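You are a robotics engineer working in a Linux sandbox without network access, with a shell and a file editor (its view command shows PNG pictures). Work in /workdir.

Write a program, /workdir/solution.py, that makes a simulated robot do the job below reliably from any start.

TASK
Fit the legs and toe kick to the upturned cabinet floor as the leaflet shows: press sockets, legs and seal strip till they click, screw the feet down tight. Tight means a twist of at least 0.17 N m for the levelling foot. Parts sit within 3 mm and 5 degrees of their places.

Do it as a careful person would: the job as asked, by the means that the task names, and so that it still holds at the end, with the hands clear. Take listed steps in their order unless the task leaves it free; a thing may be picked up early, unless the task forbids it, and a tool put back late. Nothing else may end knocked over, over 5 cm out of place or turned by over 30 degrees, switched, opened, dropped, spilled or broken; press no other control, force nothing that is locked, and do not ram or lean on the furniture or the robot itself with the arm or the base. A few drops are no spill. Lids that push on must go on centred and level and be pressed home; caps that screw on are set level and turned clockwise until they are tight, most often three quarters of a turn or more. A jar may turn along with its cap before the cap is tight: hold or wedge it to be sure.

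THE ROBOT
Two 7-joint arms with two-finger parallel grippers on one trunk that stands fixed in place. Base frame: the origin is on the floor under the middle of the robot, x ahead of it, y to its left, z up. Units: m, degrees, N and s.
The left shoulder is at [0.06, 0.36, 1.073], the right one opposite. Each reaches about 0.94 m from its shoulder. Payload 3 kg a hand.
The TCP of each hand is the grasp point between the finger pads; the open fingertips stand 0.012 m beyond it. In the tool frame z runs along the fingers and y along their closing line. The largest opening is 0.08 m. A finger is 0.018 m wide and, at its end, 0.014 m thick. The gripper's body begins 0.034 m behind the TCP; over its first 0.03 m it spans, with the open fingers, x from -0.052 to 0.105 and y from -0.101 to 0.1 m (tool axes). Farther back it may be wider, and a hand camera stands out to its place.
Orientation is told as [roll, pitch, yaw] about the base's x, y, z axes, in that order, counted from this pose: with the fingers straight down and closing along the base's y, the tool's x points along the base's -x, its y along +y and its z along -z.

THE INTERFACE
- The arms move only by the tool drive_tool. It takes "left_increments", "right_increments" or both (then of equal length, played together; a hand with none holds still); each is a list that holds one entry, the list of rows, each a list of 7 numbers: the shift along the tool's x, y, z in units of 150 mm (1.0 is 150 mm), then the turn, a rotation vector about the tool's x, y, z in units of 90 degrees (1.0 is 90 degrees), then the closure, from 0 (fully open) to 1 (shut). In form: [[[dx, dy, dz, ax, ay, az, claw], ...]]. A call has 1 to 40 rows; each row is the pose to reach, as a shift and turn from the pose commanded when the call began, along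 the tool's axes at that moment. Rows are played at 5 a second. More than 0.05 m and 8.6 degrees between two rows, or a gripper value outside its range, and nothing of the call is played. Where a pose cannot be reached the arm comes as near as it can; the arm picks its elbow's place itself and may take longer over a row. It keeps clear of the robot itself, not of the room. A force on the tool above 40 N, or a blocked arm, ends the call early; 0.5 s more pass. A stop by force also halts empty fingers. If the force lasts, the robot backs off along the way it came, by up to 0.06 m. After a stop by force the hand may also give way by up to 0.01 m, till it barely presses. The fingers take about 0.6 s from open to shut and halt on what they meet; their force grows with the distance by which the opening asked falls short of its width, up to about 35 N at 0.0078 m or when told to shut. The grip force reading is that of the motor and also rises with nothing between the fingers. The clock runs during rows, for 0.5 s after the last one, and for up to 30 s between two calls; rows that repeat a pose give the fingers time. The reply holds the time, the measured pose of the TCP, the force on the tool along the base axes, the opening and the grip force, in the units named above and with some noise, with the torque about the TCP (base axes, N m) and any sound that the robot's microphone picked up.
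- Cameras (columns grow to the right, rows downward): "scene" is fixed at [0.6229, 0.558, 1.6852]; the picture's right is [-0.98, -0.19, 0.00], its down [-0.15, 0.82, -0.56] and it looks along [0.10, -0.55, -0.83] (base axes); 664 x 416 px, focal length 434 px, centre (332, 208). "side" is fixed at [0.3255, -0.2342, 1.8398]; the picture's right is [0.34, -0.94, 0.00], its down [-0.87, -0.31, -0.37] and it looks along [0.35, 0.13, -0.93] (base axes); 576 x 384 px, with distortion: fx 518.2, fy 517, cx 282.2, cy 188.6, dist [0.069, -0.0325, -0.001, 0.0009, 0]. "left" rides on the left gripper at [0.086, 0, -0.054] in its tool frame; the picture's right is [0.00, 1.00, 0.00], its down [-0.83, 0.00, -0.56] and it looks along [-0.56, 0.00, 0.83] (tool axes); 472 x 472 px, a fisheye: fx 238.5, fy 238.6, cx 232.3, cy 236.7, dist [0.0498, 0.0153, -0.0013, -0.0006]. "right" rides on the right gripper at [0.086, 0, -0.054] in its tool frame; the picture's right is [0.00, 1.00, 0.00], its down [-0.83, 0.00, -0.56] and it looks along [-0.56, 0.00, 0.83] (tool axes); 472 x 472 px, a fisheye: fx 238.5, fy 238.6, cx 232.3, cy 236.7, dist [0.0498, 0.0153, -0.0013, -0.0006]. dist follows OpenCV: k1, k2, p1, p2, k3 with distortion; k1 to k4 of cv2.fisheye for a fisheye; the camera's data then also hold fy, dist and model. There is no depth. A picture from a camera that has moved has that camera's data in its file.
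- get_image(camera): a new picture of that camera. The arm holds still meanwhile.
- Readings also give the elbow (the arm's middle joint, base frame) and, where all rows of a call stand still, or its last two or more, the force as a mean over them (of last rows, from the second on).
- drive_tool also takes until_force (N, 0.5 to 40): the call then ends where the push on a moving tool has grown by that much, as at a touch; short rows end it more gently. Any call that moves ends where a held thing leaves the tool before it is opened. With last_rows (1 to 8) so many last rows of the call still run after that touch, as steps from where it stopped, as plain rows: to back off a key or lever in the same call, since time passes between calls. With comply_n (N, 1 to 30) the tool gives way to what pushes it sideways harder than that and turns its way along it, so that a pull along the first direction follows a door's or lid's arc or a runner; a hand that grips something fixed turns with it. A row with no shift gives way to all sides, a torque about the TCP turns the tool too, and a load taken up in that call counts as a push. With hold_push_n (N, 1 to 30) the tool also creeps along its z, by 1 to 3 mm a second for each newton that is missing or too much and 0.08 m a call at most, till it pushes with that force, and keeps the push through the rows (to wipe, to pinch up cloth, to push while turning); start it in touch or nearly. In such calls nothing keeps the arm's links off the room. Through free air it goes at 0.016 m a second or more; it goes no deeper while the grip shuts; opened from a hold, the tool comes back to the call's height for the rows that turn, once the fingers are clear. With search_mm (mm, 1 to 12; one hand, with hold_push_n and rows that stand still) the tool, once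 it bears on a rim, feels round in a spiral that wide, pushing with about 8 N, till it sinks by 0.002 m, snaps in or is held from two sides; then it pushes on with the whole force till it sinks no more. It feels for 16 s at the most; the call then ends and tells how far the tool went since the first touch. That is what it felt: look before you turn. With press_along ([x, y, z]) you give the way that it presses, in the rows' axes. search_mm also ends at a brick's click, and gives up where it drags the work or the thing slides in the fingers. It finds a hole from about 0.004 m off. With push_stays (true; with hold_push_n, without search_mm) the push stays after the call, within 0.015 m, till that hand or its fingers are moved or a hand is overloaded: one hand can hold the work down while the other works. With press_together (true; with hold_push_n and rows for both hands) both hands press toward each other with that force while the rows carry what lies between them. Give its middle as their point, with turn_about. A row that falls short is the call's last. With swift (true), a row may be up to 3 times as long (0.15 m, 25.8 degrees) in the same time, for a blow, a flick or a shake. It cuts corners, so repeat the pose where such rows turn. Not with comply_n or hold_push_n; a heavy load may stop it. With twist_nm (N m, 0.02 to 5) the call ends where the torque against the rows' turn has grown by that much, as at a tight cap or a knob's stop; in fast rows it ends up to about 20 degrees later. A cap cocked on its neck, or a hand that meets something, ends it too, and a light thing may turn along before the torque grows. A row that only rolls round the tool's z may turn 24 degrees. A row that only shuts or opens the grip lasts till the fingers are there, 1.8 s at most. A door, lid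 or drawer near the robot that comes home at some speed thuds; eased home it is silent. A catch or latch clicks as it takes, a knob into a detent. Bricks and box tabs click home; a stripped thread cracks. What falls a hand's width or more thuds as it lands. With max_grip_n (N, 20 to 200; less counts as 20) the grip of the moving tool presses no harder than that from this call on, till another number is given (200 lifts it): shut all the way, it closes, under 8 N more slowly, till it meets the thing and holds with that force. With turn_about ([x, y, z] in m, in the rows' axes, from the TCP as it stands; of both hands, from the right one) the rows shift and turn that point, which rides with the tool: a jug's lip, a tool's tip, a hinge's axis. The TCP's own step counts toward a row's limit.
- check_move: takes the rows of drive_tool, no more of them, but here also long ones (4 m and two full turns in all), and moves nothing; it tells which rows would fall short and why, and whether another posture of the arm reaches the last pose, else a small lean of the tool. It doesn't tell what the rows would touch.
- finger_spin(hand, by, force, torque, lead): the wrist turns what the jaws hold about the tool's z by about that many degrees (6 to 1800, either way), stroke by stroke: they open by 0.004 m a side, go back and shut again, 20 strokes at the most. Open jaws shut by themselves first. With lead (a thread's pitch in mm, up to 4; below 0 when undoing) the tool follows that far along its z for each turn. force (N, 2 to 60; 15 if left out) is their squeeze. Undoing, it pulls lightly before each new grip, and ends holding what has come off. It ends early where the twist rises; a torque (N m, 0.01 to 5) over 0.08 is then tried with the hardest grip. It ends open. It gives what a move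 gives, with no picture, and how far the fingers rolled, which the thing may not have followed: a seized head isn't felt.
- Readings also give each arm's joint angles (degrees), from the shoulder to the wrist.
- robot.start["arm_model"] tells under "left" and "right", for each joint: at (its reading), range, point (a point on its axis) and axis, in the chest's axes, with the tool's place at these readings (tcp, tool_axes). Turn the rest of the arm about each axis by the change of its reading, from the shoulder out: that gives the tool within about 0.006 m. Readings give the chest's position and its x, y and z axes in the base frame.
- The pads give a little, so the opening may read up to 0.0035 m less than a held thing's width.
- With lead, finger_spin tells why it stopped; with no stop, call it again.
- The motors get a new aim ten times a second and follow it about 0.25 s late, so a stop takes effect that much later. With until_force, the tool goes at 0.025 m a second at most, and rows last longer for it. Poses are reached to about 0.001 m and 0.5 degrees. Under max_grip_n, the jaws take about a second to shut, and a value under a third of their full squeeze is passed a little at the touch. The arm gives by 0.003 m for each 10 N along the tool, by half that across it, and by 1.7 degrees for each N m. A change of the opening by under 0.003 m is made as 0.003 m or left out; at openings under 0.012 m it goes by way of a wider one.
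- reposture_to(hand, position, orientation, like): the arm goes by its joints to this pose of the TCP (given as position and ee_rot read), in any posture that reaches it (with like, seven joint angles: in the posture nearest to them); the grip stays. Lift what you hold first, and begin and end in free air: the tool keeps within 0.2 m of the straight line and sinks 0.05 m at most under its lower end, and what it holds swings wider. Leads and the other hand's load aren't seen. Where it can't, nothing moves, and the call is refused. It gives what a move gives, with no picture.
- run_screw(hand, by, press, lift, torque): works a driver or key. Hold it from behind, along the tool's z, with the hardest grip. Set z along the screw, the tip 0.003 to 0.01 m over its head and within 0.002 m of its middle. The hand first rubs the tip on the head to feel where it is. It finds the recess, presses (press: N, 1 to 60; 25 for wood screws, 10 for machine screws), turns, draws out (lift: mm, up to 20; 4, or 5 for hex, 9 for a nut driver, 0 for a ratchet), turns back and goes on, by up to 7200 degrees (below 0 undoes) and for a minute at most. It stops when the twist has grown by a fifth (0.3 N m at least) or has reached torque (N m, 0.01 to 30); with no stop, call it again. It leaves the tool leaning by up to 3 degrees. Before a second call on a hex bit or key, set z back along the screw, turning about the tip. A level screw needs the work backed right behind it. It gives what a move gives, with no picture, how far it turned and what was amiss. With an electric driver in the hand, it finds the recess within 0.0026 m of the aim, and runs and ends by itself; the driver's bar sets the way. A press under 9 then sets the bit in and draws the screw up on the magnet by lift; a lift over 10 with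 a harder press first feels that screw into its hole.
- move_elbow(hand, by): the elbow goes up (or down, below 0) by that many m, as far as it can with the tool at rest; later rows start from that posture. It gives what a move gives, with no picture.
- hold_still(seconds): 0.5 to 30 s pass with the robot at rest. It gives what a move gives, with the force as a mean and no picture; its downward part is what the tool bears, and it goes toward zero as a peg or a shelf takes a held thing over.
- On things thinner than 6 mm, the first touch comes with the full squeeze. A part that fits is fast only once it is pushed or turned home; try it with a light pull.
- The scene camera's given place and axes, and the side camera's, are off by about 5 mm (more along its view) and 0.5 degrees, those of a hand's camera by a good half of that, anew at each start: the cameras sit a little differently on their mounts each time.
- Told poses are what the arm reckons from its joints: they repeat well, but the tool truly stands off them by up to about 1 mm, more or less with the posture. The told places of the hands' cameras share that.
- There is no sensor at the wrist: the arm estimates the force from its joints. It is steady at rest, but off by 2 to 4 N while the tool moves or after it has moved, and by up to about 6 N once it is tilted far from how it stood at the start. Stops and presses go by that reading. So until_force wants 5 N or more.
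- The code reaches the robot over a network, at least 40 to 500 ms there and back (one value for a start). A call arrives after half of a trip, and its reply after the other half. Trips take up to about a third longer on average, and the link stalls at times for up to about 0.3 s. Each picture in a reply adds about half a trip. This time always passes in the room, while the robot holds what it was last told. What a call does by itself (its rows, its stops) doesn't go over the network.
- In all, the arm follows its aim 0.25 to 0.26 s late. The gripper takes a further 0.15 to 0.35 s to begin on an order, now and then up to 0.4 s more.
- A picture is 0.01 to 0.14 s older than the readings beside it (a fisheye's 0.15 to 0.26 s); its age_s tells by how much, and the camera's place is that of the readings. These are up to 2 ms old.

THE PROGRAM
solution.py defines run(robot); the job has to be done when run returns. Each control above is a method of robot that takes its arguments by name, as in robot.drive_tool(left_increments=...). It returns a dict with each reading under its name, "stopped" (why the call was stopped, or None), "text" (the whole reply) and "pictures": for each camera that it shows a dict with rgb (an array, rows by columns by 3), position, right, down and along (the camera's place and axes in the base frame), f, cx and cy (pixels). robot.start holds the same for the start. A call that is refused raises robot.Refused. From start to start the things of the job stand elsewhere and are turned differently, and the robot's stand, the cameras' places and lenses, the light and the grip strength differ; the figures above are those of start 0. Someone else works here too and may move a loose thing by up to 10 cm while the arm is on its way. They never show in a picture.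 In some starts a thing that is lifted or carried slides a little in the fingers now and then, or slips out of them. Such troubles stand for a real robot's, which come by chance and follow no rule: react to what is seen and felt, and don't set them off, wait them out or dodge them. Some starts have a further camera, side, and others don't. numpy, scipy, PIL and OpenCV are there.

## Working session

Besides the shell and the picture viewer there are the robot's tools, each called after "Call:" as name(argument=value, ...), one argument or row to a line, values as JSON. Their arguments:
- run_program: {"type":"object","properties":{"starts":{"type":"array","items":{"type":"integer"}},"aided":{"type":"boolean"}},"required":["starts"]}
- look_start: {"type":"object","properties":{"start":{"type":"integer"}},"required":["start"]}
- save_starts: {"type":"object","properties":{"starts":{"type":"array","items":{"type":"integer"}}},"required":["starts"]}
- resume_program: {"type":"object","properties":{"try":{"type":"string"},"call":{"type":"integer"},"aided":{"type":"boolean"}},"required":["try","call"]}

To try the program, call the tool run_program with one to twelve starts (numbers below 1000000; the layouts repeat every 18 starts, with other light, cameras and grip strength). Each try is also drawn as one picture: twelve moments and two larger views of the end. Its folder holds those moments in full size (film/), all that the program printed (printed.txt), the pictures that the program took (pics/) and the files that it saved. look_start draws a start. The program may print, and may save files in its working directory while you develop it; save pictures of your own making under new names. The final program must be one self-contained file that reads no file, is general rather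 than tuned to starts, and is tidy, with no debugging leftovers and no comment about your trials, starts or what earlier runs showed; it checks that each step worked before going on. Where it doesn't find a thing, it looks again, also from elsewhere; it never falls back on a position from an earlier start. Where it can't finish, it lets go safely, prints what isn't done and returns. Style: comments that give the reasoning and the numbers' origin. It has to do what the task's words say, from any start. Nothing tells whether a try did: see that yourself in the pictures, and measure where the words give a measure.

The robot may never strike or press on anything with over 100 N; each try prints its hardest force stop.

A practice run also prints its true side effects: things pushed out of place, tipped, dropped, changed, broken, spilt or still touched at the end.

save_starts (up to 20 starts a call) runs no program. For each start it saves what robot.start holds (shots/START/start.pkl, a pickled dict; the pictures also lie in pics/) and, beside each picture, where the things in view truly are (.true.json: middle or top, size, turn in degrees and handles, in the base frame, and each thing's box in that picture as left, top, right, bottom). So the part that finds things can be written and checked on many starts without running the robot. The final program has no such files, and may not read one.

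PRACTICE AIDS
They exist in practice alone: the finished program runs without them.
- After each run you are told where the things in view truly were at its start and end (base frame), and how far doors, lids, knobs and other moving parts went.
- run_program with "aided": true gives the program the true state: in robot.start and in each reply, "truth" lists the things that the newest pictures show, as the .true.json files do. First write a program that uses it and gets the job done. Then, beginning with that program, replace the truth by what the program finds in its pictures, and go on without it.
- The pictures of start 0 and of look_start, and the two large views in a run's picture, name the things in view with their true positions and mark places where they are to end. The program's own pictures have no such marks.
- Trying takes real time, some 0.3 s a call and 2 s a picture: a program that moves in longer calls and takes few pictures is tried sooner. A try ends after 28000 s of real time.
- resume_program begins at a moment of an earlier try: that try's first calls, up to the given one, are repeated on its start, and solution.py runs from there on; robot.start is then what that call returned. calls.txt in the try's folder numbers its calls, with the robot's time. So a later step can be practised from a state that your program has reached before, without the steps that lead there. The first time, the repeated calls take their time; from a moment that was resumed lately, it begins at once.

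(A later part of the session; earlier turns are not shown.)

```bash
cd /workdir/dev; cat src/50_world*
```

```text
# ---------------------------------------------------------------------------------------------
# What stands where, and which hand poses that leaves free. Costs count in degrees of tilt.
# ---------------------------------------------------------------------------------------------
HOVER = 0.06            # a hand comes to a part from this far back along its fingers
PLAY = 14 * MM          # the jaws open this much wider than the part
LEAST_ROOM = 3 * MM     # the arm's error and the pictures', with a millimetre to spare
STEEPEST_PUSH = 22      # the arm gives unevenly, so a more tilted hand would push sideways


@dataclasses.dataclass(eq=False)
class Grasp:
    """A plan for an arm to take a thing."""
    arm: Arm
    thing: Thing
    held: Thing             # the same in the tool frame
    opening: float          # at which the jaws come to it
    cost: float = 0.0
    square: bool = True     # else the shutting jaws will shove or turn the part

    @property
    def pose(self):
        return self.thing.pose @ inverse(self.held.pose)


def clearing(held):
    """The opening at which the jaws come to a part and leave it."""
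    return min(held.grip.width * MM + PLAY, OPEN)


def is_upright(thing):
    return thing.pose[2, 2] > 0.95


def hand(pose, opening):
    return Thing(hand_solids(round(opening / MM)), pose)


def from_above(kind, yaw, pitch, handle=None):
    """The upright part in the tool frame, gripped by a hand that is turned so."""
    handle = kind.grips[0].handles[0] if handle is None else handle
    return kind.at(inverse(shift(np.multiply(handle, MM)) @ tool(yaw, pitch) @ shift(-PAD * Z)))


# As a rake the strip is held near one end, pointing on from the fingers; a flatter hand could not
# lay it down again.
RAKE = from_above(STRIP, 180, 33, (-110, 0, 13.5))


def handholds(thing, grip, step=None):
    """The places where the grip takes the part, how far they run, and the closing lines there."""
    poses = [thing.pose @ spin(Z, turn) for turn in range(0, 360, step or grip.step)]
    rows = [(apply(pose, np.multiply(handle, MM)), pose[:3, :3] @ grip.run * MM,
             pose[:3, :3] @ grip.across * side)
            for pose, handle, side in itertools.product(poses, grip.handles, (1, -1))]
    _, distinct = np.unique(np.round(rows, 4) + 0.0, axis=0, return_index=True)
    return np.array(rows)[np.sort(distinct)].swapaxes(0, 1)


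def level_handholds(thing, grip):
    """Those of them that a hand from above can use, with the tool's yaw and roll."""
    points, runs, lines = handholds(thing, grip)
    angles = np.c_[bearing(lines.T) - 90, np.degrees(np.arcsin(lines[:, 2].clip(-1, 1)))]
    level = abs(angles[:, 1]) < min(abs(angles[:, 1]).min() + 12, 46)
    return list(zip(points[level], runs[level], angles[level]))


def jaws_at(point, angles, offset=(0, 0, 0)):
    """The tool pose with that yaw, roll and pitch whose pads' middle is offset so from the point."""
    yaw, roll, pitch = angles
    return shift(point) @ spin(Z, yaw) @ spin(X, roll) @ spin(Y, pitch) @ DOWN @ shift(offset - PAD * Z)


def square_grasps(arm, thing, grip):
    """The ways to take a part without disturbing it."""
    opening = clearing(thing.kind.at(thing.pose, grip))
    # The fingertips must stay off the ground, and off a socket's plate: the hand may go higher.
    floor = thing.heights()[0] + (20 * MM if thing.kind is SOCKET and is_upright(thing) else 2 * MM)
    for (point, _, (yaw, roll)), pitch in itertools.product(level_handholds(thing, grip), range(-40, 41, 5)):
        pose = jaws_at(point, (yaw, roll, pitch))
        lowest = apply(pose, FINGERTIP * Z)[2] - abs(pose[2, :2]) @ [9 * MM, opening / 2 + 14 * MM]
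        lift = max(floor - lowest, 0)
        pose = raised(pose, lift)
        cost = 2 * abs(roll) + abs(pitch) + lift / MM + arm.strain(pose)
        if thing.kind is STRIP and abs(wrap(bearing(point - thing.centre) - yaw)) > 90:
            cost += 30      # the camera has to look toward the nearer end
        if lift < 6 * MM and cost < np.inf:
            yield Grasp(arm, thing, thing.kind.at(inverse(pose) @ thing.pose, grip), opening, cost)


def rake_grasps(raker, arm, strip, grip):
    """The ways for one of the arms to take the seal strip as a rake."""
    if arm is raker and grip is RAKE.grip and is_upright(strip):
        for end in (0, 180):
            grasp = Grasp(arm, strip, RAKE.at(RAKE.pose @ spin(Z, end)), clearing(RAKE))
            grasp.cost = arm.strain(grasp.pose) + arm.strain(backed(grasp.pose, 0.13))
            yield grasp


def bite(held):
    """How the shutting jaws would meet a part, from rays cast between them 4 mm apart. Returns the
    opening that clears it and a cost: for a part that they turn or shove before they hold it, and
    for one that narrows beside the pads, since it may squirt out there."""
    rays = np.stack(np.meshgrid(np.arange(-12, 13, 4), 0, np.arange(-8, 17, 4)), -1)[0] * MM
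    jaws = np.array([rays + OPEN / 2 * Y, rays - OPEN / 2 * Y])
    bulge = OPEN / MM * (0.5 - held.entry(jaws, jaws[::-1]).clip(0, 1))     # toward each jaw, in mm
    # A pad covers five rays by five. The middle of these nine places is the one aimed at.
    met = np.lib.stride_tricks.sliding_window_view(bulge, (5, 5), (1, 2)).max((3, 4))
    widths, shove = met.sum(0), abs(met[0, 1, 1] - met[1, 1, 1]) / 2
    askew, narrowing = abs(widths[1, 1] - held.grip.width), (widths[1, 1] - widths).clip(0, 8).mean()
    opening = min(2 * bulge.max() * MM + 8 * MM, OPEN)
    return opening, 2 * askew + (2 + askew / 3) * shove + 20 * narrowing


def in_and_out(pose):
    """A hand comes to a pose along its fingers and leaves it upward."""
    return [backed(pose, d) for d in (0, 0.015, 0.035, HOVER)] + [raised(pose, h) for h in (0.025, 0.05)]


def squared_up(held, opening):
    """A part as the jaws leave it when they have met it askew: centred between them and, if they
    have shut to its width, turned square."""
    points, runs, lines = handholds(held, held.grip, 1 if held.grip.step <= 15 else None)
    points = (points + np.linspace(-1, 1, 41)[:, None, None] * runs).reshape(-1, 3)
    motion = shift(-points[norm((points - PAD * Z) * [1, 0, 1]).argmin()] * Y)
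    if opening / MM < held.grip.width + 2:
        motion = swing(lines[lines[:, 1].argmax()], Y, PAD * Z) @ motion
    return held.at(motion @ held.pose)


class World:
    """What is known of the bench and the things on it."""

    def __init__(self, bench, leaflet):
        self.bench, self.leaflet = bench, leaflet
        self.clutter = np.empty((0, 3))     # points on things that are not part of the job
        self.loose = []                     # parts that lie about
        self.fitted = {}                    # (kind, station): the part, posed in the panel's frame
        self.done = set()                   # those of them that are also home and tight

    @property
    def panel(self):
        return self.bench.panel

    def assembly(self, keys=None):
        """The fitted parts where they are in the room."""
        return [part.at(self.panel @ part.pose) for key, part in self.fitted.items()
                if keys is None or key in keys]

    def fixtures(self):
        return [Thing(PANEL, self.panel), self.leaflet] + self.assembly()

    def lacking(self, kind):
        """How many parts of the kind are neither fitted nor known to lie somewhere."""
        return kind.count - [t.kind for t in self.loose + list(self.fitted.values())].count(kind)

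    def seat(self, kind, station):
        """Where the part belongs. Toe kick and strip have no station."""
        if station is not None:
            return self.panel @ shift(STATIONS[station] + kind.seat * MM * Z)
        in_front = STATIONS[2:].mean(0) - CLIP_Y * MM * X
        return self.panel @ shift(in_front + kind.seat * MM * Z) @ spin(Z, -90)

    def note_fitted(self, kind, station, proud=0.0):
        """The part is on its seat, or stands that much above it."""
        pose = inverse(self.panel) @ raised(self.seat(kind, station), proud)
        self.fitted[kind, station] = kind.at(pose)

    def guesses(self):
        """Lacking parts as they would stand had they dropped into a vacant seat."""
        return [kind.at(raised(self.seat(kind, station), kind.bears * MM)) for kind, station in STEPS
                if self.lacking(kind) and (kind, station) not in self.fitted]

    def review(self, views):
        """Measures anew the loose parts that the views show well; forgets those that are gone."""
        for thing in list(self.loose):
            others = [other for other in self.loose + self.fixtures() if other is not thing]
            clear = [view for view in views if norm(view.eye - thing.centre) < 0.33
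                     and view.shows(thing.core(), others).mean() > 0.7]
            if clear:
                measured, support = judge(clear, thing, others)
                thing.pose = measured.pose
                if support < 0.5:
                    self.loose.remove(thing)

    def cloud(self, without=None):
        """Points on everything that a hand could meet. The panel's lie 3 mm low, so that a part
        or a fingertip may come down on it; the leaflet's 3 mm near, as it is measured from afar."""
        parts = [thing for thing in self.loose + self.assembly() if thing is not without]
        return np.concatenate([self.clutter, self.leaflet.skin(8 * MM) - 3 * MM * X,
                               Thing(PANEL + CORNER_BLOCKS, raised(self.panel, -3 * MM)).skin(8 * MM)]
                              + [thing.skin(5 * MM) for thing in parts])

    def room(self, poses, opening, cloud, held=None, enough=0.012, least=LEAST_ROOM):
        """The least distance of the hand, and of what it holds, from anything, up to `enough`."""
        solids = hand_solids(round(opening / MM))
        whole, body = Thing(solids, np.eye(4)), Thing(solids[4:], np.eye(4))
        for pose in poses:
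            corners = apply(pose, body.corners)
            # One wall stands at the bench's back edge, another 0.1 m beyond its right edge.
            enough = min(enough, corners[:, 2].min() - self.bench.height - 5 * MM,
                         self.bench.high[0] - corners[:, 0].max(),
                         corners[:, 1].min() - self.bench.low[1] + 0.1)
            enough = whole.at(pose).gap(cloud, enough)
            if held:
                enough = held.at(pose @ held.pose).gap(cloud, enough)
            if enough < least:
                break
        return enough

    def overpass(self, arm, line, cloud, room):
        """The line of poses, raised where it lacks that much room; None if the arm cannot do so.
        A part is carried no higher than need be: if it slips, it then falls least."""
        opening = arm.opening if arm.held else max(arm.opening, (1 - arm.closure) * OPEN)

        def lifted(pose, height):
            return arm.within_reach(raised(pose, height - pose[2, 3]), FULL_STRETCH)

        def clear(pose):
            lowest = (arm.held.at(pose @ arm.held.pose) if arm.held else hand(pose, opening)).heights()[0]
            return (lowest > self.bench.height + 0.05       # even unseen, no small part is higher
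                    and self.room([pose], opening, cloud, arm.held, room, room) >= room)

        needs = []
        for pose in line:
            heights = np.arange(min(line[0][2, 3], line[-1][2, 3]) if arm.held else pose[2, 3], 1.15, 0.015)
            needs.append(next((height for height in heights if clear(lifted(pose, height))), None))
            if needs[-1] is None:
                return None
        # Up in good time, and down only after the last obstacle.
        needs = maximum_filter1d(needs, 5, mode='nearest')
        heights = np.minimum(np.maximum.accumulate(needs), np.maximum.accumulate(needs[::-1])[::-1])
        way = [lifted(line[i], heights[i]) for i in (*range(0, len(line) - 1, 2), -1)]
        between = arm.path(way, pace=0.015, start=way[0])
        return way if self.room(between, opening, cloud, arm.held, room, room / 2) >= room / 2 else None

    def crowding(self, pose, opening, cloud):
        """A cost for little room on the way to the pose and from it; infinite if that is blocked."""
        room = self.room(in_and_out(pose), opening, cloud)
        return np.inf if room < LEAST_ROOM else 3 * (0.012 - room) / MM

    def hindrance(self, grasp, cloud):
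        """The same for a grasp, whose hand must also clear the part itself."""
        own = hand(grasp.pose, grasp.opening).gap(grasp.thing.skin(3 * MM), 0.01)
        if own < 0.5 * MM:
            return np.inf
        return self.crowding(grasp.pose, grasp.opening, cloud)

    def awkward_grasps(self, arm, thing, grip):
        """The best way, if any, to get a far or cramped part out of its corner: anywhere along it,
        askew, or with the edges of the pads. That leaves too much choice for a grid."""
        level, cloud, skin = level_handholds(thing, grip), self.cloud(without=thing), thing.skin(3 * MM)
        cloud = cloud[norm(cloud - thing.centre) < 0.3 + thing.radius]

        def weigh(choice):
            point, run, (yaw, roll) = level[int(choice[0] * len(level)) % len(level)]
            pose = jaws_at(point + choice[1] * run, choice[2:5] + [yaw, roll, 0], choice[5:] * MM)
            held = thing.kind.at(inverse(pose) @ thing.pose, grip)
            opening, cost = bite(held)
            fingers = hand(pose, opening)
            # What is amiss counts by the millimetre, so that the search is led to where all fits.
            amiss = [arm.stretch(pose) - FULL_STRETCH + 2 * MM,
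                     thing.heights()[0] + 2 * MM - fingers.heights()[0],
                     2.5 * MM - fingers.gap(skin, 0.01)]
            amiss.append(4 * MM - self.room(in_and_out(pose), opening, cloud, None, 4 * MM)
                         if max(amiss) < 2 * MM else 0.01)
            cost += min(arm.strain(pose), 200) / 3 + norm(choice[4:] * [0.1, 1, 0, 1])
            cost += 50 * np.maximum(amiss, 0).sum() / MM
            return Grasp(arm, thing, held, opening, cost, square=False)

        if not level or norm(thing.centre - arm.shoulder) > 0.97 + thing.radius:      # beyond all reach
            return []
        # Which hold and where along it; the hand's yaw, roll and pitch; its offset in mm. Jaws turn
        # a small part square as they shut, but not a long one.
        spans = np.array([1, 1, 35 if thing.radius < 0.1 else 8, 15, 55, 14, 10, 14])
        best = differential_evolution(lambda choice: weigh(choice).cost, np.c_[-spans, spans], seed=0,
                                      popsize=8, maxiter=100, tol=0.03, recombination=0.9, polish=False)
        return [weigh(best.x)] if best.fun < 100 else []

    def seating(self, arm, held, station, cloud=None):
        """The cost and the tool's pose for fitting the held part, and for a foot the degrees that
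        it can be turned from there. Without a cloud, a quick lower bound that ignores obstacles."""
        kind, seat = held.kind, self.seat(held.kind, station)
        tilt = angle(held.pose[:3, 2], -Z)
        # A foot is hardly pushed, so its hand may lean farther.
        if tilt > (STEEPEST_PUSH if kind is not FOOT else 37) or held.grip is not kind.grips[0]:
            return np.inf, None, 0
        if cloud is None and not kind.period:
            return tilt, None, 0
        options = []
        for turn in range(0, -360, -(kind.period or 15)):       # clockwise
            pose = seat @ spin(Z, turn) @ inverse(held.pose)
            cost = tilt + arm.strain(pose) + arm.strain(raised(pose, 0.05))
            if cloud is not None and cost < np.inf:
                cost += self.crowding(pose, clearing(held), cloud)
            options.append((cost, pose, 0))
        if kind is FOOT:        # the longer a stroke can be, up to 270 degrees, the fewer it takes
            free = [cost < np.inf for cost, _, _ in options] * 2 + [False]
            spans = [15 * (min(free.index(False, i) - i, 19) - 1) for i in range(len(options))]
            options = [(tilt + cost / 5 + 2000 / span if span >= 30 else np.inf, pose, span)
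                       for (cost, pose, _), span in zip(options, spans)]
        return min(options, key=lambda option: option[0])

    def passing(self, giver, taker, held, station, cloud):
        """The cost of handing the part over in the air, the giver's pose, and the taker's grasp."""
        kind, best = held.kind, (np.inf, None, None)
        if held.pose[0, 2] > 0.5 and held.pose[2, 2] < 0.5:     # the giver's camera is in the way
            return best
        givers = hand(np.eye(4), clearing(held)).skin(6 * MM)
        # The taker's jaws close the same way as the giver's, or across them.
        grip = kind.grips[0]
        yaws = bearing(held.pose[1, :3]) + np.arange(0, 360, 90) if grip.step == 15 else (0, 180)
        for pitch, yaw, handle in itertools.product(sorted(range(-25, 26, 5), key=abs), yaws, grip.handles):
            taken = from_above(kind, yaw, pitch, handle)
            relative = held.pose @ inverse(taken.pose)
            lean = angle(relative[:3, 2], Z) / 2
            if (abs(pitch) + max(lean - 50, 0) > best[0] or lean > 75
                    or min(hand(backed(relative, d), clearing(taken)).gap(givers, 0.01)
                           for d in (0, 0.03, HOVER)) < 5 * MM):
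                continue
            # The hands meet from left and right, leaning alike.
            across, up = unit(Z - relative[:3, 2]) * -giver.side, unit(-Z - relative[:3, 2])
            frame = np.eye(4)
            frame[:3, :3] = [np.cross(across, up), across, up]
            for height in (0.13, 0.155, 0.18, 0.21):
                meeting = place(self.panel) + [0, 0.06 * giver.side, height]
                pose = shift(meeting - apply(frame, held.centre)) @ frame
                takes = [backed(pose @ relative, d) for d in (0, HOVER)]
                cost = giver.strain(pose) + taker.strain(takes[0]) + max(lean - 50, 0)
                if cost < best[0] and min(self.room([pose, backed(pose, HOVER)], clearing(held), cloud, held),
                                          self.room(takes, clearing(taken), cloud)) > 0.01:
                    cost += self.seating(taker, taken, station, cloud)[0]
                    if cost < best[0]:
                        best = cost, pose, Grasp(taker, kind.at(pose @ held.pose), taken, clearing(taken))
                    break
        return best

    def raking(self, arm, held, thing):
        """The tool's poses before and after a stroke with which the held strip draws a far part
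        60 mm nearer, or None. The strip hangs steeply: a flat one would wedge a leg."""
        cloud, others = self.cloud(), self.cloud(without=thing)
        ground = thing.centre * [1, 1, 0] + self.bench.height * Z

        def hanging(turn, behind, slope):
            tip = (shift(ground) @ spin(Z, bearing(ground - arm.shoulder) + turn)
                   @ shift(np.array([behind, 0, 7]) * MM) @ spin(Y, slope) @ spin(X, 180))
            ways = [tip @ shift(np.array([-134, 0, -21]) * MM) @ spin(Z, end) @ inverse(held.pose)
                    for end in (0, 180)]
            return max(ways, key=lambda pose: pose[2, 3])

        for turn, slope in itertools.product((0, 15, -15, 30, -30), range(90, 65, -4)):
            for behind in range(20, 60, 2):
                start, end = hanging(turn, behind, slope), hanging(turn, behind - 70, slope + 15)
                if held.at(start @ held.pose).gap(cloud, 0.01) > 6 * MM:
                    if (arm.strain(start) + arm.strain(end) < 40
                            and self.room([start, end], 0.02, others, held) > LEAST_ROOM):
                        return start, end
                    break
        return None

    def spots(self, kind, near):
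        """Flat places to lay a part on, the nearest to a point first. Cramped ones come last, since
        a part may roll or tip. Only a socket may go on the panel, between the stations."""
        bench, cloud = self.bench, self.cloud()
        points = grid(bench.low + 0.02, bench.high - 0.02, bench.height, 0.02).reshape(-1, 3)
        on_panel = bench.on_panel(points, -0.045) & (kind is SOCKET)
        on_panel &= norm(points[:, None, :2] - apply(self.panel, STATIONS)[:, :2]).min(1) > 0.065
        points[on_panel, 2] = self.panel[2, 3]
        standing = cloud[~bench.on_panel(cloud, 0.02) | (cloud[:, 2] > self.panel[2, 3])]
        room = cKDTree(standing[:, :2]).query(points[:, :2])[0]
        cramped = (room < 0.055) | ~bench.holds(points, 0.065) | (bench.on_panel(points, 0.065) & ~on_panel)
        cost = norm((points - near)[:, :2]) + 3 * np.maximum(0.08 - room, 0) + cramped
        return [points[i] for i in np.argsort(cost)
                if room[i] > 0.025 and (on_panel[i] or not bench.on_panel(points[i], 0.025))]

    def layings(self, arm, held, near, tipping=False):
        """Ways to set the held part down: the tool's pose, and the part as it will then lie.
        Upright is best, if the hand need not lean by over 45 degrees for that. A last resort is
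        to set it down just as it hangs, to tip over."""
        kind, cloud, ways = held.kind, self.cloud(), []
        for rest in kind.rests:     # the part's symmetry leaves a choice of poses for the hand
            hold = min((spin(Z, turn) @ inverse(held.pose) for turn in range(0, 360, kind.period or 3)),
                       key=lambda hold: (rest @ hold)[2, 2])
            ways.append((max(angle((rest @ hold)[:3, 2], -Z), 45), rest, hold))
        ways = [way[1:] for way in sorted(ways, key=lambda way: way[0]) if way[0] < 55]
        if tipping:
            ways = [(DOWN @ held.pose, inverse(held.pose))]
        for (rest, hold), spot in itertools.product(ways, self.spots(kind, near)[::2]):
            parts = [kind.resting(rest, spot, yaw) for yaw in range(0, 360, 15)]
            for laid in sorted(parts, key=lambda laid: arm.strain(laid.pose @ hold)):
                pose = laid.pose @ hold
                if (arm.strain(pose) < 20 and laid.gap(cloud, 0.01) > 2 * MM
                        and self.bench.holds(apply(laid.pose, laid.corners)).all()
                        and self.crowding(pose, min(arm.opening + PLAY, OPEN), cloud) < np.inf):
                    yield pose, laid
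```

```bash
cd /workdir/dev; sed -n 1,300p src/60_job*
```

```text
# ---------------------------------------------------------------------------------------------
# The job.
# ---------------------------------------------------------------------------------------------
# Where a hand stands to look the bench over, three views at a time: how far ahead of the panel's
# middle and aside of it, and the hand's yaw and pitch. The last round is for the panel itself.
ROUNDS = [((-0.03, 0.31, 0, 10), (0.13, 0.31, 0, 0), (0.07, 0.36, -75, 10)),
          ((-0.10, 0.22, 20, 15), (0.12, 0.37, -30, 5), (-0.02, 0.37, -110, 10)),
          ((-0.05, 0.07, 0, 10), (0.02, 0.10, -80, 10), (-0.10, 0.0, 25, 20))]


def aligned(thing, seat):
    """The least motion that takes the part to the seat, given its symmetry."""
    motion = shift(place(seat) - place(thing.pose)) @ swing(thing.pose[:3, 2], seat[:3, 2], place(thing.pose))
    if thing.kind.period:
        off = bearing((inverse(seat) @ motion @ thing.pose)[:, 0])
        motion = spin(seat[:3, 2], -wrap(off, thing.kind.period), place(seat)) @ motion
    return motion


class Job:
    """One arm works at a time, while the other waits at its side of the bench."""

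    def __init__(self, robot):
        readings = dict(robot.start)
        self.arms = self.left, self.right = [Arm(robot, readings, name) for name in ('left', 'right')]
        self.active = self.right    # the arm that last set out
        self.world = None
        self.first_views = []       # of the bench as it was at first
        self.first_things = []      # and what they show that is no clutter
        self.unseen = 0             # how many parts the last search left unfound
        self.misses = 0             # failed attempts with the present hold on a part
        self.fruitless = 0          # searches in a row that gave nothing to take
        self.doubted = []           # places where a close look did not bear a find out

    def partner(self, arm):
        return self.right if arm is self.left else self.left

    # ----- Getting about

    def route(self, arm, goal):
        """Over whatever is in the way with 20 mm of room (else 8); if need be, bowed toward the
        robot to get round the leaflet."""
        if self.world is None:
            return arm.move(goal)
        arm.snags.append(goal)      # till it has got there
        cloud, straight = self.world.cloud(), arm.path([goal])
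        for room, inward in itertools.product((0.02, 0.008), (0, 0.06, 0.12)):
            middle = shift(-inward * X) @ straight[(len(straight) - 1) // 2]
            way = self.world.overpass(arm, [arm.aim] + arm.path([middle, goal], pace=0.019), cloud, room)
            if way:
                arm.move(*way, goal)
                return arm.snags.pop()
        raise Trouble(f'no free way for the {arm.name} arm')

    def park(self, arm):
        """High at its own side; the right arm has less room there, for the wall."""
        home = shift([0.60, 0.56, 1.02] if arm is self.left else [0.64, -0.43, 1.03]) @ tool(0)
        if apart(arm.pose, home)[0] > 0.01:
            self.route(arm, home)

    def travel(self, arm, goal):
        self.park(self.partner(arm))
        self.active = arm
        self.route(arm, goal)

    def look_from(self, arm, pose):
        self.travel(arm, arm.within_reach(pose, 0.69))
        return arm.look()

    # ----- Finding things

    def find_panel(self):
        """The panel's rough pose from its 16 peg holes, whose spacing also tells its height. The four
        views cover what both arms can reach."""
        for x, y in ((0.51, -0.15), (0.58, 0.0), (0.58, -0.3), (0.45, -0.05)):
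            view = self.look_from(self.right, shift([x, y, 1.08]) @ tool(0))
            for below in (0.34, 0.36, 0.32, 0.38, 0.30, 0.40, 0.28):
                middle = np.array([x + 0.17, y, 1.08 - below])
                panel, count = match_panel(find_holes(view, middle, 0.3))
                if count >= 13:
                    return panel
        raise Trouble('the cabinet floor was not found')

    def calibrate_hand(self, arm, rough):
        """Finds how the camera sits on this hand, and returns the panel's pose as it sees it. The views
        are turned against each other, which tells the camera's offset from the panel's."""
        views = []
        for ahead, aside, yaw, pitch, distance in (
                (-0.01, -0.07, 0, 10, 0.26), (-0.01, 0.07, 0, 10, 0.26), (-0.01, 0.03, 50, 10, 0.22),
                (0.04, 0.03, -10, 0, 0.20), (-0.03, 0.02, -70, 10, 0.22), (-0.01, 0.03, -150, 15, 0.24)):
            point = apply(rough, [ahead, aside * arm.side, 0])
            views.append(self.look_from(arm, aimed(point, yaw * arm.side, pitch, distance)))
        found = calibrate(views, rough)
        if found:
            # Pictures leave 2 mm of doubt between the camera's height and the panel's: feel it.
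            touch = shift(apply(found[1], [-0.08, 0.02 * arm.side, FINGERTIP])) @ tool(-45 * arm.side)
            arm.closure = 1
            arm.move(raised(touch, 0.05), raised(touch, 0.012))
            touched = arm.feel(raised(touch, -0.012), force=5) > 3 * MM
            found = touched and calibrate(views, found[1], arm.pose[2, 3] - FINGERTIP)
            arm.move(raised(touch, 0.02))
            arm.closure = 0
            arm.move(raised(touch, 0.2))
        if not found:
            raise Trouble(f'the {arm.name} camera could not be set up on the peg holes')
        arm.mount, panel = found
        return panel

    def survey(self, arm, panel, stands):
        return [self.look_from(arm, shift(place(panel) + [ahead, aside * arm.side, 0.25])
                               @ tool(yaw * arm.side, pitch))
                for ahead, aside, yaw, pitch in stands]

    def collect(self, views, side, on_panel=False, as_delivered=False):
        """The lacking parts that the views show on that side of the bench, with their support."""
        world, bench = self.world, self.world.bench
        span = sorted(world.panel[1, 3] + side * np.array((-0.15, 0.2) if on_panel else (0.1, 0.6)))
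        area = np.array([[bench.low[0], max(span[0], bench.low[1] - 0.02)], [bench.high[0], span[1]]])
        grounds = [bench.height, world.panel[2, 3]] if on_panel else [bench.height]
        kinds = [kind for kind in KINDS if world.lacking(kind)]
        models = [kind.resting(rest, ground * Z) for kind in kinds for ground in grounds
                  for rest in ([kind.rests[kind.delivered]] if as_delivered else kind.rests)]
        return find_parts(views, models, world.guesses() if on_panel else [], area, bench,
                          world.loose + world.fixtures(), [] if as_delivered else kinds)

    def adopt(self, found):
        """Takes the best finds for the lacking parts. One that lies in what was taken for clutter
        has to be a sure find, and the clutter is then mapped anew."""
        world = self.world
        for thing in sorted(found, key=found.get, reverse=True):
            cluttered = thing.gap(world.clutter, 1) <= 0
            on_leg = [station for station in range(4) if thing.kind is FOOT
                      and apart(thing.pose, world.seat(FOOT, station))[0] < 0.015]
            if on_leg:      # it may have caught the thread, and must not be lifted then
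                world.note_fitted(FOOT, on_leg[0], FOOT.bears * MM)
            elif world.lacking(thing.kind) and (found[thing] > 0.75 or not cluttered):
                world.loose = [other for other in world.loose if not overlap(thing, other)] + [thing]
                if cluttered:
                    self.first_things.append(copy.copy(thing))
                    world.clutter = find_clutter(self.first_views, world.bench, self.first_things)

    def set_up(self):
        """Calibrates both hands and maps the bench, the parts and whatever else stands there."""
        self.left.drift = np.zeros(3)
        panel = self.calibrate_hand(self.right, self.find_panel())
        views = {self.right: self.survey(self.right, panel, ROUNDS[0])}
        self.left.drift = place(self.calibrate_hand(self.left, panel)) - place(panel)
        views[self.left] = self.survey(self.left, panel, ROUNDS[0])
        self.first_views = views[self.left] + views[self.right]
        bench = Bench(panel, self.first_views)
        self.world = world = World(bench, find_leaflet(self.first_views, bench))
        self.adopt({thing: support for arm in self.arms
                    for thing, support in self.collect(views[arm], arm.side, as_delivered=True).items()})
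        self.first_things = [copy.copy(thing) for thing in world.loose + world.fixtures()]
        world.clutter = find_clutter(self.first_views, bench, self.first_things)

    def search(self, kind, station):
        """Looks over the bench again, nearest places first, while a part that has gone astray is
        not found or none of the kind is known."""
        world = self.world
        here = (place(self.active.pose) - place(world.panel))[1]
        rounds = sorted(itertools.product(self.arms, ROUNDS),
                        key=lambda entry: abs(entry[0].side * entry[1][0][1] - here)
                        + 0.2 * (entry[1] is ROUNDS[1]))
        for arm, stands in rounds:
            if sum(map(world.lacking, KINDS)) <= self.unseen and (
                    (kind, station) in world.fitted or any(thing.kind is kind for thing in world.loose)):
                break
            views = self.survey(arm, world.panel, stands)
            world.review(views)
            self.adopt(self.collect(views, arm.side, stands is ROUNDS[2]))
        self.unseen = sum(map(world.lacking, KINDS))

    # ----- Choosing how

    def onward(self, arm, held, station, cloud):
        """The cost of getting a held part to its seat without laying it down."""
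        if angle(held.pose[:3, 2], -Z) < 40 and held.grip is held.kind.grips[0]:
            return self.world.seating(arm, held, station, cloud)[0]
        return 10 + self.world.passing(arm, self.partner(arm), held, station, cloud)[0]

    def choose_grasp(self, things, ways, station=..., limit=np.inf):
        """The cheapest of the ways to take one of the things. If a station is given, the part has
        to get there without being laid down, and that counts too."""
        world, options, known, best = self.world, [], {}, None
        for thing, arm in itertools.product(things, self.arms):
            cloud = world.cloud(without=thing)
            for grasp in itertools.chain(*(ways(arm, thing, grip) for grip in thing.kind.grips)):
                upright = station is not ... and is_upright(thing)
                options.append((grasp.cost + (world.seating(arm, grasp.held, station)[0] if upright else 0),
                                grasp, cloud))
        for least, grasp, cloud in sorted(options, key=lambda option: option[0]):
            if least >= limit:
                break
            grasp.cost += world.hindrance(grasp, cloud)
            if grasp.cost < limit and station is not ...:
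                # Grasps that hold the part alike, but for its symmetry, go on alike.
                pose, period = grasp.held.pose, grasp.thing.kind.period
                key = (grasp.arm, grasp.held.grip, *pose[:3, 2].round(2), *place(pose).round(3),
                       period and round(bearing(pose[1, :3])) % period)
                if key not in known:
                    known[key] = self.onward(grasp.arm, grasp.held, station, cloud)
                grasp.cost += known[key]
            if grasp.cost < limit:
                best, limit = grasp, grasp.cost
        return best

    def choose_laying(self, arm, station, ways):
        """The way to set the held part down from which it can be taken on best. Long parts find
        room on the left, whose parts are fitted first."""
        world, kind = self.world, arm.held.kind
        aside = 0.25 if arm.held.radius > 0.1 else 0.25 * arm.side
        near = place(world.panel) + ([0, 0, 0] if kind is SOCKET else [-0.03, aside, 0])
        best, limit = None, 100
        for count, way in enumerate(itertools.islice(world.layings(arm, arm.held, near), 0, 72, 3)):
            grasp = self.choose_grasp([way[1]], ways, station, limit)
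            if grasp:
                best, limit = way, grasp.cost
            elif best is None:
                best = way
            if limit < 25 + 5 * count:
                break
        best = best or next(world.layings(arm, arm.held, near, tipping=True), None)
        if best is None:
            raise Trouble(f'no place to lay the {kind.name} down')
        return best

    # ----- Handling

    def check_hold(self, arm, view=None):
        """Measures how the part sits in the fingers. A leg held across shows this hand's camera
        little but its end, so that is left to the other hand's."""
        if view or arm.held.kind is not LEG or abs(arm.held.pose[2, 2]) > 0.7:
            view = view or arm.look()
            others = [] if apart(view.hand.pose, arm.pose)[0] < MM else [hand(arm.pose, arm.opening)]
            load, support = fit_held(view, arm.load, arm.pose, others)
            if support > 0.5:
                arm.held = load.at(inverse(arm.pose) @ load.pose)

    def close_in(self, grasp):
        """From the hover pose to the part, and grips it."""
        arm = grasp.arm
        arm.snags.append(grasp.pose)
        if arm.feel(grasp.pose, pace=0.005, force=7) > 2 * MM:
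            raise Trouble(f'the {arm.name} hand met something on its way to the {grasp.thing.kind.name}')
        arm.grip(grasp.held, square=grasp.square)
        arm.snags.pop()
        self.misses = 0 if grasp.square else 2
        if not grasp.square:
            arm.held = squared_up(arm.held, arm.opening)

    def take(self, grasp):
        """Checks from close by that the part is still there, measures it anew, grips and lifts it."""
        arm, thing, world = grasp.arm, grasp.thing, self.world
        arm.closure = 1 - grasp.opening / OPEN
        # A long part is looked at from higher up, so that an end of it shows.
        self.travel(arm, backed(grasp.pose, HOVER if thing.radius < 0.1 else 0.13))
        view = arm.look()
        others = [other for other in world.loose + world.fixtures() if other is not thing]
        measured, support = judge([view], thing, others)
        world.review([view])
        # Grey on white has faint edges. So what a new search has found again is believed on less.
        if support < (0.3 if any(norm(thing.centre - centre) < 0.01 for centre in self.doubted) else 0.55):
            self.doubted.append(thing.centre)
            world.loose = [other for other in world.loose if other is not thing]
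            arm.snags.append(grasp.pose)
            raise Trouble(f'the {thing.kind.name} is not where it was')
        thing.pose = measured.pose
        if world.hindrance(grasp, world.cloud(without=thing)) == np.inf:
            raise Trouble(f'there is less room round the {thing.kind.name} than it seemed')
        arm.move(backed(grasp.pose, 0.045))
        world.loose = [other for other in world.loose if other is not thing]
        self.close_in(grasp)
        arm.move(raised(arm.aim, 0.035), pace=0.015)
        self.check_hold(arm)

    def let_go(self, arm):
        if arm.held:
            arm.open(min(arm.opening + PLAY, OPEN))
        arm.move(backed(arm.aim, HOVER), pace=0.02)

    def hand_over(self, giver, pose, grasp):
        """Passes the part to the other hand, which takes it by its top: so a lying leg is stood up."""
        taker = grasp.arm
        self.travel(giver, pose)
        taker.closure = 1 - grasp.opening / OPEN
        self.route(taker, backed(grasp.pose, 0.11))
        taker.move(backed(grasp.pose, 0.05))
        self.check_hold(giver, taker.look())
        grasp.thing.pose = inverse(aligned(giver.load, grasp.thing.pose)) @ grasp.thing.pose
        givers = hand(giver.pose, giver.opening + PLAY).skin(6 * MM)
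        if hand(grasp.pose, grasp.opening).gap(givers, 0.01) < 2 * MM:
            raise Trouble(f'the {grasp.thing.kind.name} has slid in the {giver.name} hand')
        taker.move(backed(grasp.pose, 0.04))
        self.close_in(grasp)
        self.let_go(giver)
        self.park(giver)
        self.active = taker
```

```bash
cd /workdir/dev; sed -n 301,600p src/60_job*
```

```text
        self.check_hold(taker)

    def lay_down(self, arm, station=..., ways=square_grasps):
        """Lowers the held part till it touches, at a place from which it can be taken in those ways."""
        pose, laid = self.choose_laying(arm, station, ways)
        self.travel(arm, raised(pose, 0.03))
        arm.feel(raised(pose, -8 * MM), force=5)
        self.world.loose.append(laid)
        self.let_go(arm)

    def take_rake(self, arm):
        """Takes the seal strip as a rake. As a rule it first has to be laid where that can be done."""
        ways = functools.partial(rake_grasps, arm)
        for _ in range(4):
            strips = [thing for thing in self.world.loose if thing.kind is STRIP]
            grasp = self.choose_grasp(strips, ways)
            if grasp:
                return self.take(grasp)
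            grasp = (self.choose_grasp(strips, square_grasps)
                     or self.choose_grasp(strips, self.world.awkward_grasps))
            if grasp:
                self.take(grasp)
                self.lay_down(grasp.arm, ways=ways)
        raise Trouble('a part is out of reach, and there is nothing to draw it in with')

    def rake(self, things):
        """Draws in a part that lies beyond the fingers' reach."""
        world = self.world
        far = [thing for thing in things if thing.centre[0] > world.panel[0, 3] + 0.15 and thing.radius < 0.1]
        for thing, arm in itertools.product(far, self.arms):
            stroke = world.raking(arm, RAKE, thing)
            if stroke:
                break
        else:
            raise Trouble('no part of the next kind is in sight and in reach')
        self.take_rake(arm)
        self.travel(arm, raised(stroke[0], 0.06))
        self.check_hold(arm)
        stroke = world.raking(arm, arm.held, thing)
        if stroke is None:
            raise Trouble('the seal strip has slid in the fingers')
        arm.move(raised(stroke[0], 0.05))
        arm.feel(stroke[0], pace=0.005, force=7)
        arm.feel(stroke[1], force=8)
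        arm.move(raised(arm.aim, 0.06), pace=0.015)
        self.fruitless = 0

    # ----- Fitting

    def sight_seat(self, view, kind, station, hidden_by):
        """The part's seat as this picture shows it. The same picture shows the held part, so the
        errors of arm and camera drop out."""
        world = self.world
        holes = [Thing(HOLE, world.panel @ shift(hole)) for number, hole in enumerate(HOLES)
                 if (SOCKET, number // 4) not in world.fitted]
        seat = world.seat(kind, station)
        fit = Fit([view], holes + world.assembly(), [2 * MM, 2 * MM, 0.5 * MM, 0, 0, 0.5],
                  shift(place(seat)), hidden_by + world.loose, windows=(3, 2, 1.2, 0.8))
        if fit.support < 0.4:       # a poor picture: the panel's last measure has to do
            return seat
        # The panel has 2 mm of play between its corner blocks; the bench keeps its height.
        world.bench.panel = raised(fit.motion @ world.panel, -fit.step[2])
        return fit.motion @ seat

    def set_on(self, arm, station, pose):
        """Lines the part up over its seat and lowers it till it bears. Returns the seated pose."""
        kind = arm.held.kind
        above = (kind.entry + 12) * MM
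        self.travel(arm, raised(pose, above))
        for _ in range(3):
            view = arm.look()
            self.check_hold(arm, view)
            pose = aligned(arm.load, self.sight_seat(view, kind, station, [arm.load])) @ arm.pose
            distance, turn = apart(arm.pose, raised(pose, above))
            if distance < 2.5 * MM and turn < 1.5:
                break
            arm.move(raised(pose, above))
        arm.heard = ''
        arm.feel(raised(pose, above - 8 * MM), raised(pose, -MM))
        if arm.pose[2, 3] - pose[2, 3] > (kind.bears + 2.5) * MM:       # caught on a rim: feel round
            arm.press([arm.aim] * 10, 10, search_mm=4)
        return pose

    def press_home(self, arm, pose):
        """Presses the part till it clicks, first with the 30 N that the robot can hold. The strip clicks
        only within 2 mm of its place, and nothing guides it lengthwise, so it is also tried a little to
        either side."""
        kind, lengthwise = arm.held.kind, arm.load.pose[:3, 0]
        for offset in (0, 1.5, -1.5, 3, -3, 4.5, -4.5) if kind is STRIP else (0,):
            if kind is STRIP and 'snap' not in arm.heard:
                slide = (place(pose) - place(arm.pose)) @ lengthwise + offset * MM
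                arm.drive([shift(slide * lengthwise + MM * Z) @ arm.pose] * 3)
            if 'snap' not in arm.heard:
                arm.press([arm.aim] * 10, 30)
            for _ in range(5):      # beyond 30 N, in steps of about 4 N up to the robot's own stop
                if 'snap' in arm.heard or arm.drive([shift(2.2 * MM * arm.downward()) @ arm.aim] * 3):
                    break
            arm.press([arm.aim] * 5, 2)     # eases off before the jaws open
            if 'snap' in arm.heard:
                return
            if arm.pose[2, 3] - pose[2, 3] > (kind.bears + 3) * MM:     # it is not even in its seat
                break
        raise Trouble(f'the {kind.name} did not click')

    def stroke(self, arm, station, span):
        """Turns the gripped foot clockwise under a light push, as far as the hand has room, and
        lets go. Returns how high the foot then stands and the twist that it held against."""
        world, start, axis = self.world, arm.aim, place(arm.load.pose)
        foot, arm.held = arm.held, None     # once on its thread it is never lifted: the leg would come too
        turned, stopped = 0, None
        while turned < span - 12 and not stopped:
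            # 90 degrees a call, so that the push is taken up anew as the foot sinks.
            turns = np.linspace(turned, min(turned + 90, span - 12), 13)[1:]
            level = raised(start, arm.pose[2, 3] - start[2, 3])
            stopped = arm.press([spin(Z, -turn, axis) @ level for turn in turns], 5, twist_nm=0.5)
            turned = turns[-1]
        # The wrist's own friction blurs its torque by 0.2 N m. So the pads are wound on till they
        # slip on a tight foot, and the twist is what the reading drops by as they let go.
        arm.drive([spin(Z, -turn, axis) @ arm.aim for turn in (3, 6, 9, 12, 12, 12)])
        proud = (arm.pose @ foot.pose)[2, 3] - world.seat(FOOT, station)[2, 3]
        twist = arm.reading('wrist_torque')[2]
        arm.open(clearing(foot))
        world.note_fitted(FOOT, station, proud)
        return proud, twist - arm.reading('wrist_torque')[2]

    def sight_foot(self, view, station):
        """How far above its seat the picture shows a foot that stands on its leg."""
        world = self.world
        foot = FOOT.at(raised(world.seat(FOOT, station), 4 * MM))
        others = world.assembly(set(world.fitted) - {(FOOT, station)})
        fit = Fit([view], [foot], [MM / 2, MM / 2, 5 * MM, 0, 0, 0], foot.pose, others)
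        world.note_fitted(FOOT, station, 4 * MM + fit.step[2])
        return 4 * MM + fit.step[2]

    def screw_down(self, station):
        """Tightens a foot that stands on its leg, stroke by stroke, from the roomiest hold."""
        world = self.world
        foot = world.fitted.pop((FOOT, station))
        cloud = world.cloud()
        world.fitted[FOOT, station] = foot
        holds = [(arm, from_above(FOOT, 0, pitch)) for arm in self.arms for pitch in range(-30, 31, 5)]
        arm, held = min(holds, key=lambda hold: world.seating(*hold, station, cloud)[0]
                        + 10 * (hold[0] is not self.active))
        cost, start, span = world.seating(arm, held, station, cloud)
        if cost == np.inf:
            raise Trouble('there is no room to turn the foot')
        axis, proud = place(world.seat(FOOT, station)), foot.pose[2, 3] - FOOT.seat * MM
        arm.closure = 1 - clearing(held) / OPEN
        # The thread's pitch is 3 mm, so three turns take the foot home; six are allowed.
        for _ in range(6 * 360 // (span - 12) + 1):
            lifted = raised(start, proud + 4 * MM)
            ways = [spin(Z, -turn, axis) @ lifted for turn in np.arange(0, span + 1, 6.5)]
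            nearest = min(range(len(ways)), key=lambda i: apart(ways[i], arm.aim)[1])
            if np.less(apart(ways[nearest], arm.aim), (8 * MM, 8)).all():
                arm.move(*ways[nearest::-1], raised(start, proud))      # back round the foot
            else:
                self.travel(arm, backed(raised(start, proud), HOVER))
                arm.feel(raised(start, proud), pace=0.005, force=7)
            del world.fitted[FOOT, station]     # till the jaws have found it there
            # Under 25 N of grip the pads slip at about 0.5 N m, which spares the thread.
            arm.grip(FOOT.at(inverse(arm.pose) @ raised(start, proud) @ held.pose), force=25)
            proud, twist = self.stroke(arm, station, span)
            if twist > 0.26:        # the 0.17 N m asked for, and three times the reading's noise
                self.let_go(arm)
                proud = self.sight_foot(arm.look(), station)    # a jammed foot would feel tight too
                if proud < 3 * MM:
                    return
        raise Trouble('the foot does not get tight')

    def install(self, arm, station, pose, span):
        """Puts the held part on its seat. A foot gets its first stroke, which makes the thread catch."""
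        kind = arm.held.kind
        pose = self.set_on(arm, station, pose)
        proud = arm.pose[2, 3] - pose[2, 3]
        if kind is FOOT:
            self.stroke(arm, station, span)
            return
        if kind is not BOARD:
            self.press_home(arm, pose)
        elif proud > 5 * MM:        # its clips just slide down the legs
            raise Trouble('the toe kick does not go on')
        self.world.note_fitted(kind, station)
        self.world.done.add((kind, station))
        self.let_go(arm)

    def advance(self, kind, station):
        """Does the next step toward having a part of that kind home at the station."""
        world = self.world
        arm = next((arm for arm in self.arms if arm.held), None)
        if arm is None:
            self.search(kind, station)
            if (kind, station) in world.fitted:
                self.screw_down(station)
                return world.done.add((kind, station))
            # What has fallen on the panel comes first: it may be in the way there.
            things = [thing for thing in world.loose if thing.kind is kind]
            things = [thing for thing in things if world.bench.on_panel(thing.centre)] or things
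            grasp = (self.choose_grasp(things, square_grasps, station)
                     or self.choose_grasp(things, square_grasps)
                     or self.choose_grasp(things, world.awkward_grasps))
            self.fruitless = 0 if grasp else self.fruitless + 1
            if grasp:
                return self.take(grasp)
            try:
                return self.rake(things)
            finally:        # moved or not, they are looked for anew
                world.loose, self.unseen = [thing for thing in world.loose if thing not in things], 0
        if arm.held.kind is not kind:
            return self.lay_down(arm)
        cloud = world.cloud()
        if self.misses < 2:     # else a fresh hold is the likeliest cure
            cost, pose, span = world.seating(arm, arm.held, station, cloud)
            if cost < np.inf:
                return self.install(arm, station, pose, span)
            # Two hands fit on a part only if the first has it from the side or from below.
            if angle(arm.held.pose[:3, 2], -Z) > 40 or arm.held.grip is not kind.grips[0]:
                cost, pose, grasp = world.passing(arm, self.partner(arm), arm.held, station, cloud)
                if cost < np.inf:
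                    return self.hand_over(arm, pose, grasp)
        return self.lay_down(arm, station)

    def back_off(self):
        """Gets both hands clear of whatever they were at: the empty ones first."""
        self.misses += 1
        for arm in sorted(self.arms, key=lambda arm: arm.held is not None):
            with contextlib.suppress(Trouble):
                if arm.held:
                    arm.move(raised(arm.aim, 0.05))
                elif arm.pose[2, 3] < 1.0:
                    arm.open(min(max(arm.opening + 0.01, 0.035), OPEN))
                    arm.move(backed(arm.aim, 0.05))
            with contextlib.suppress(Trouble):
                arm.right_wrist()

    def persist(self, step, finished, attempts):
        """Repeats the step till the condition holds, backing off from whatever goes wrong. That
        includes a fit that breaks down on a picture with nothing usable in it."""
        for _ in range(attempts):
            try:
                step()
            except (Trouble, ValueError, ArithmeticError, IndexError) as trouble:
                print(f'Trouble: {trouble}.')
                self.back_off()
            if finished():
                return True
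        return False

    def work(self):
        """The leaflet's steps in their order. A part takes three steps or so if all goes well; it is
        given up after twenty, or after three searches in vain, and then nothing is fitted over the gap."""
        if self.persist(self.set_up, lambda: self.world, 3):
            for step in STEPS:
                self.persist(lambda: self.advance(*step),
                             lambda: step in self.world.done or self.fruitless > 2, 20)
                if step not in self.world.done:
                    break

    def leave(self):
        """Puts down what is still held, takes the hands clear, and tells what is not done."""
        for arm in self.arms:
            if arm.held:
                self.persist(lambda: self.lay_down(arm), lambda: not arm.held, 3)
            self.persist(lambda: self.park(arm), lambda: arm.pose[2, 3] > 1.0, 3)
        undone = [kind.name for kind, station in STEPS
                  if not self.world or (kind, station) not in self.world.done]
        print('Not done: ' + ', '.join(undone) + '.' if undone else 'All parts are fitted.')


def run(robot):
    job = Job(robot)
    try:
        job.work()
    finally:
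        job.leave()
```

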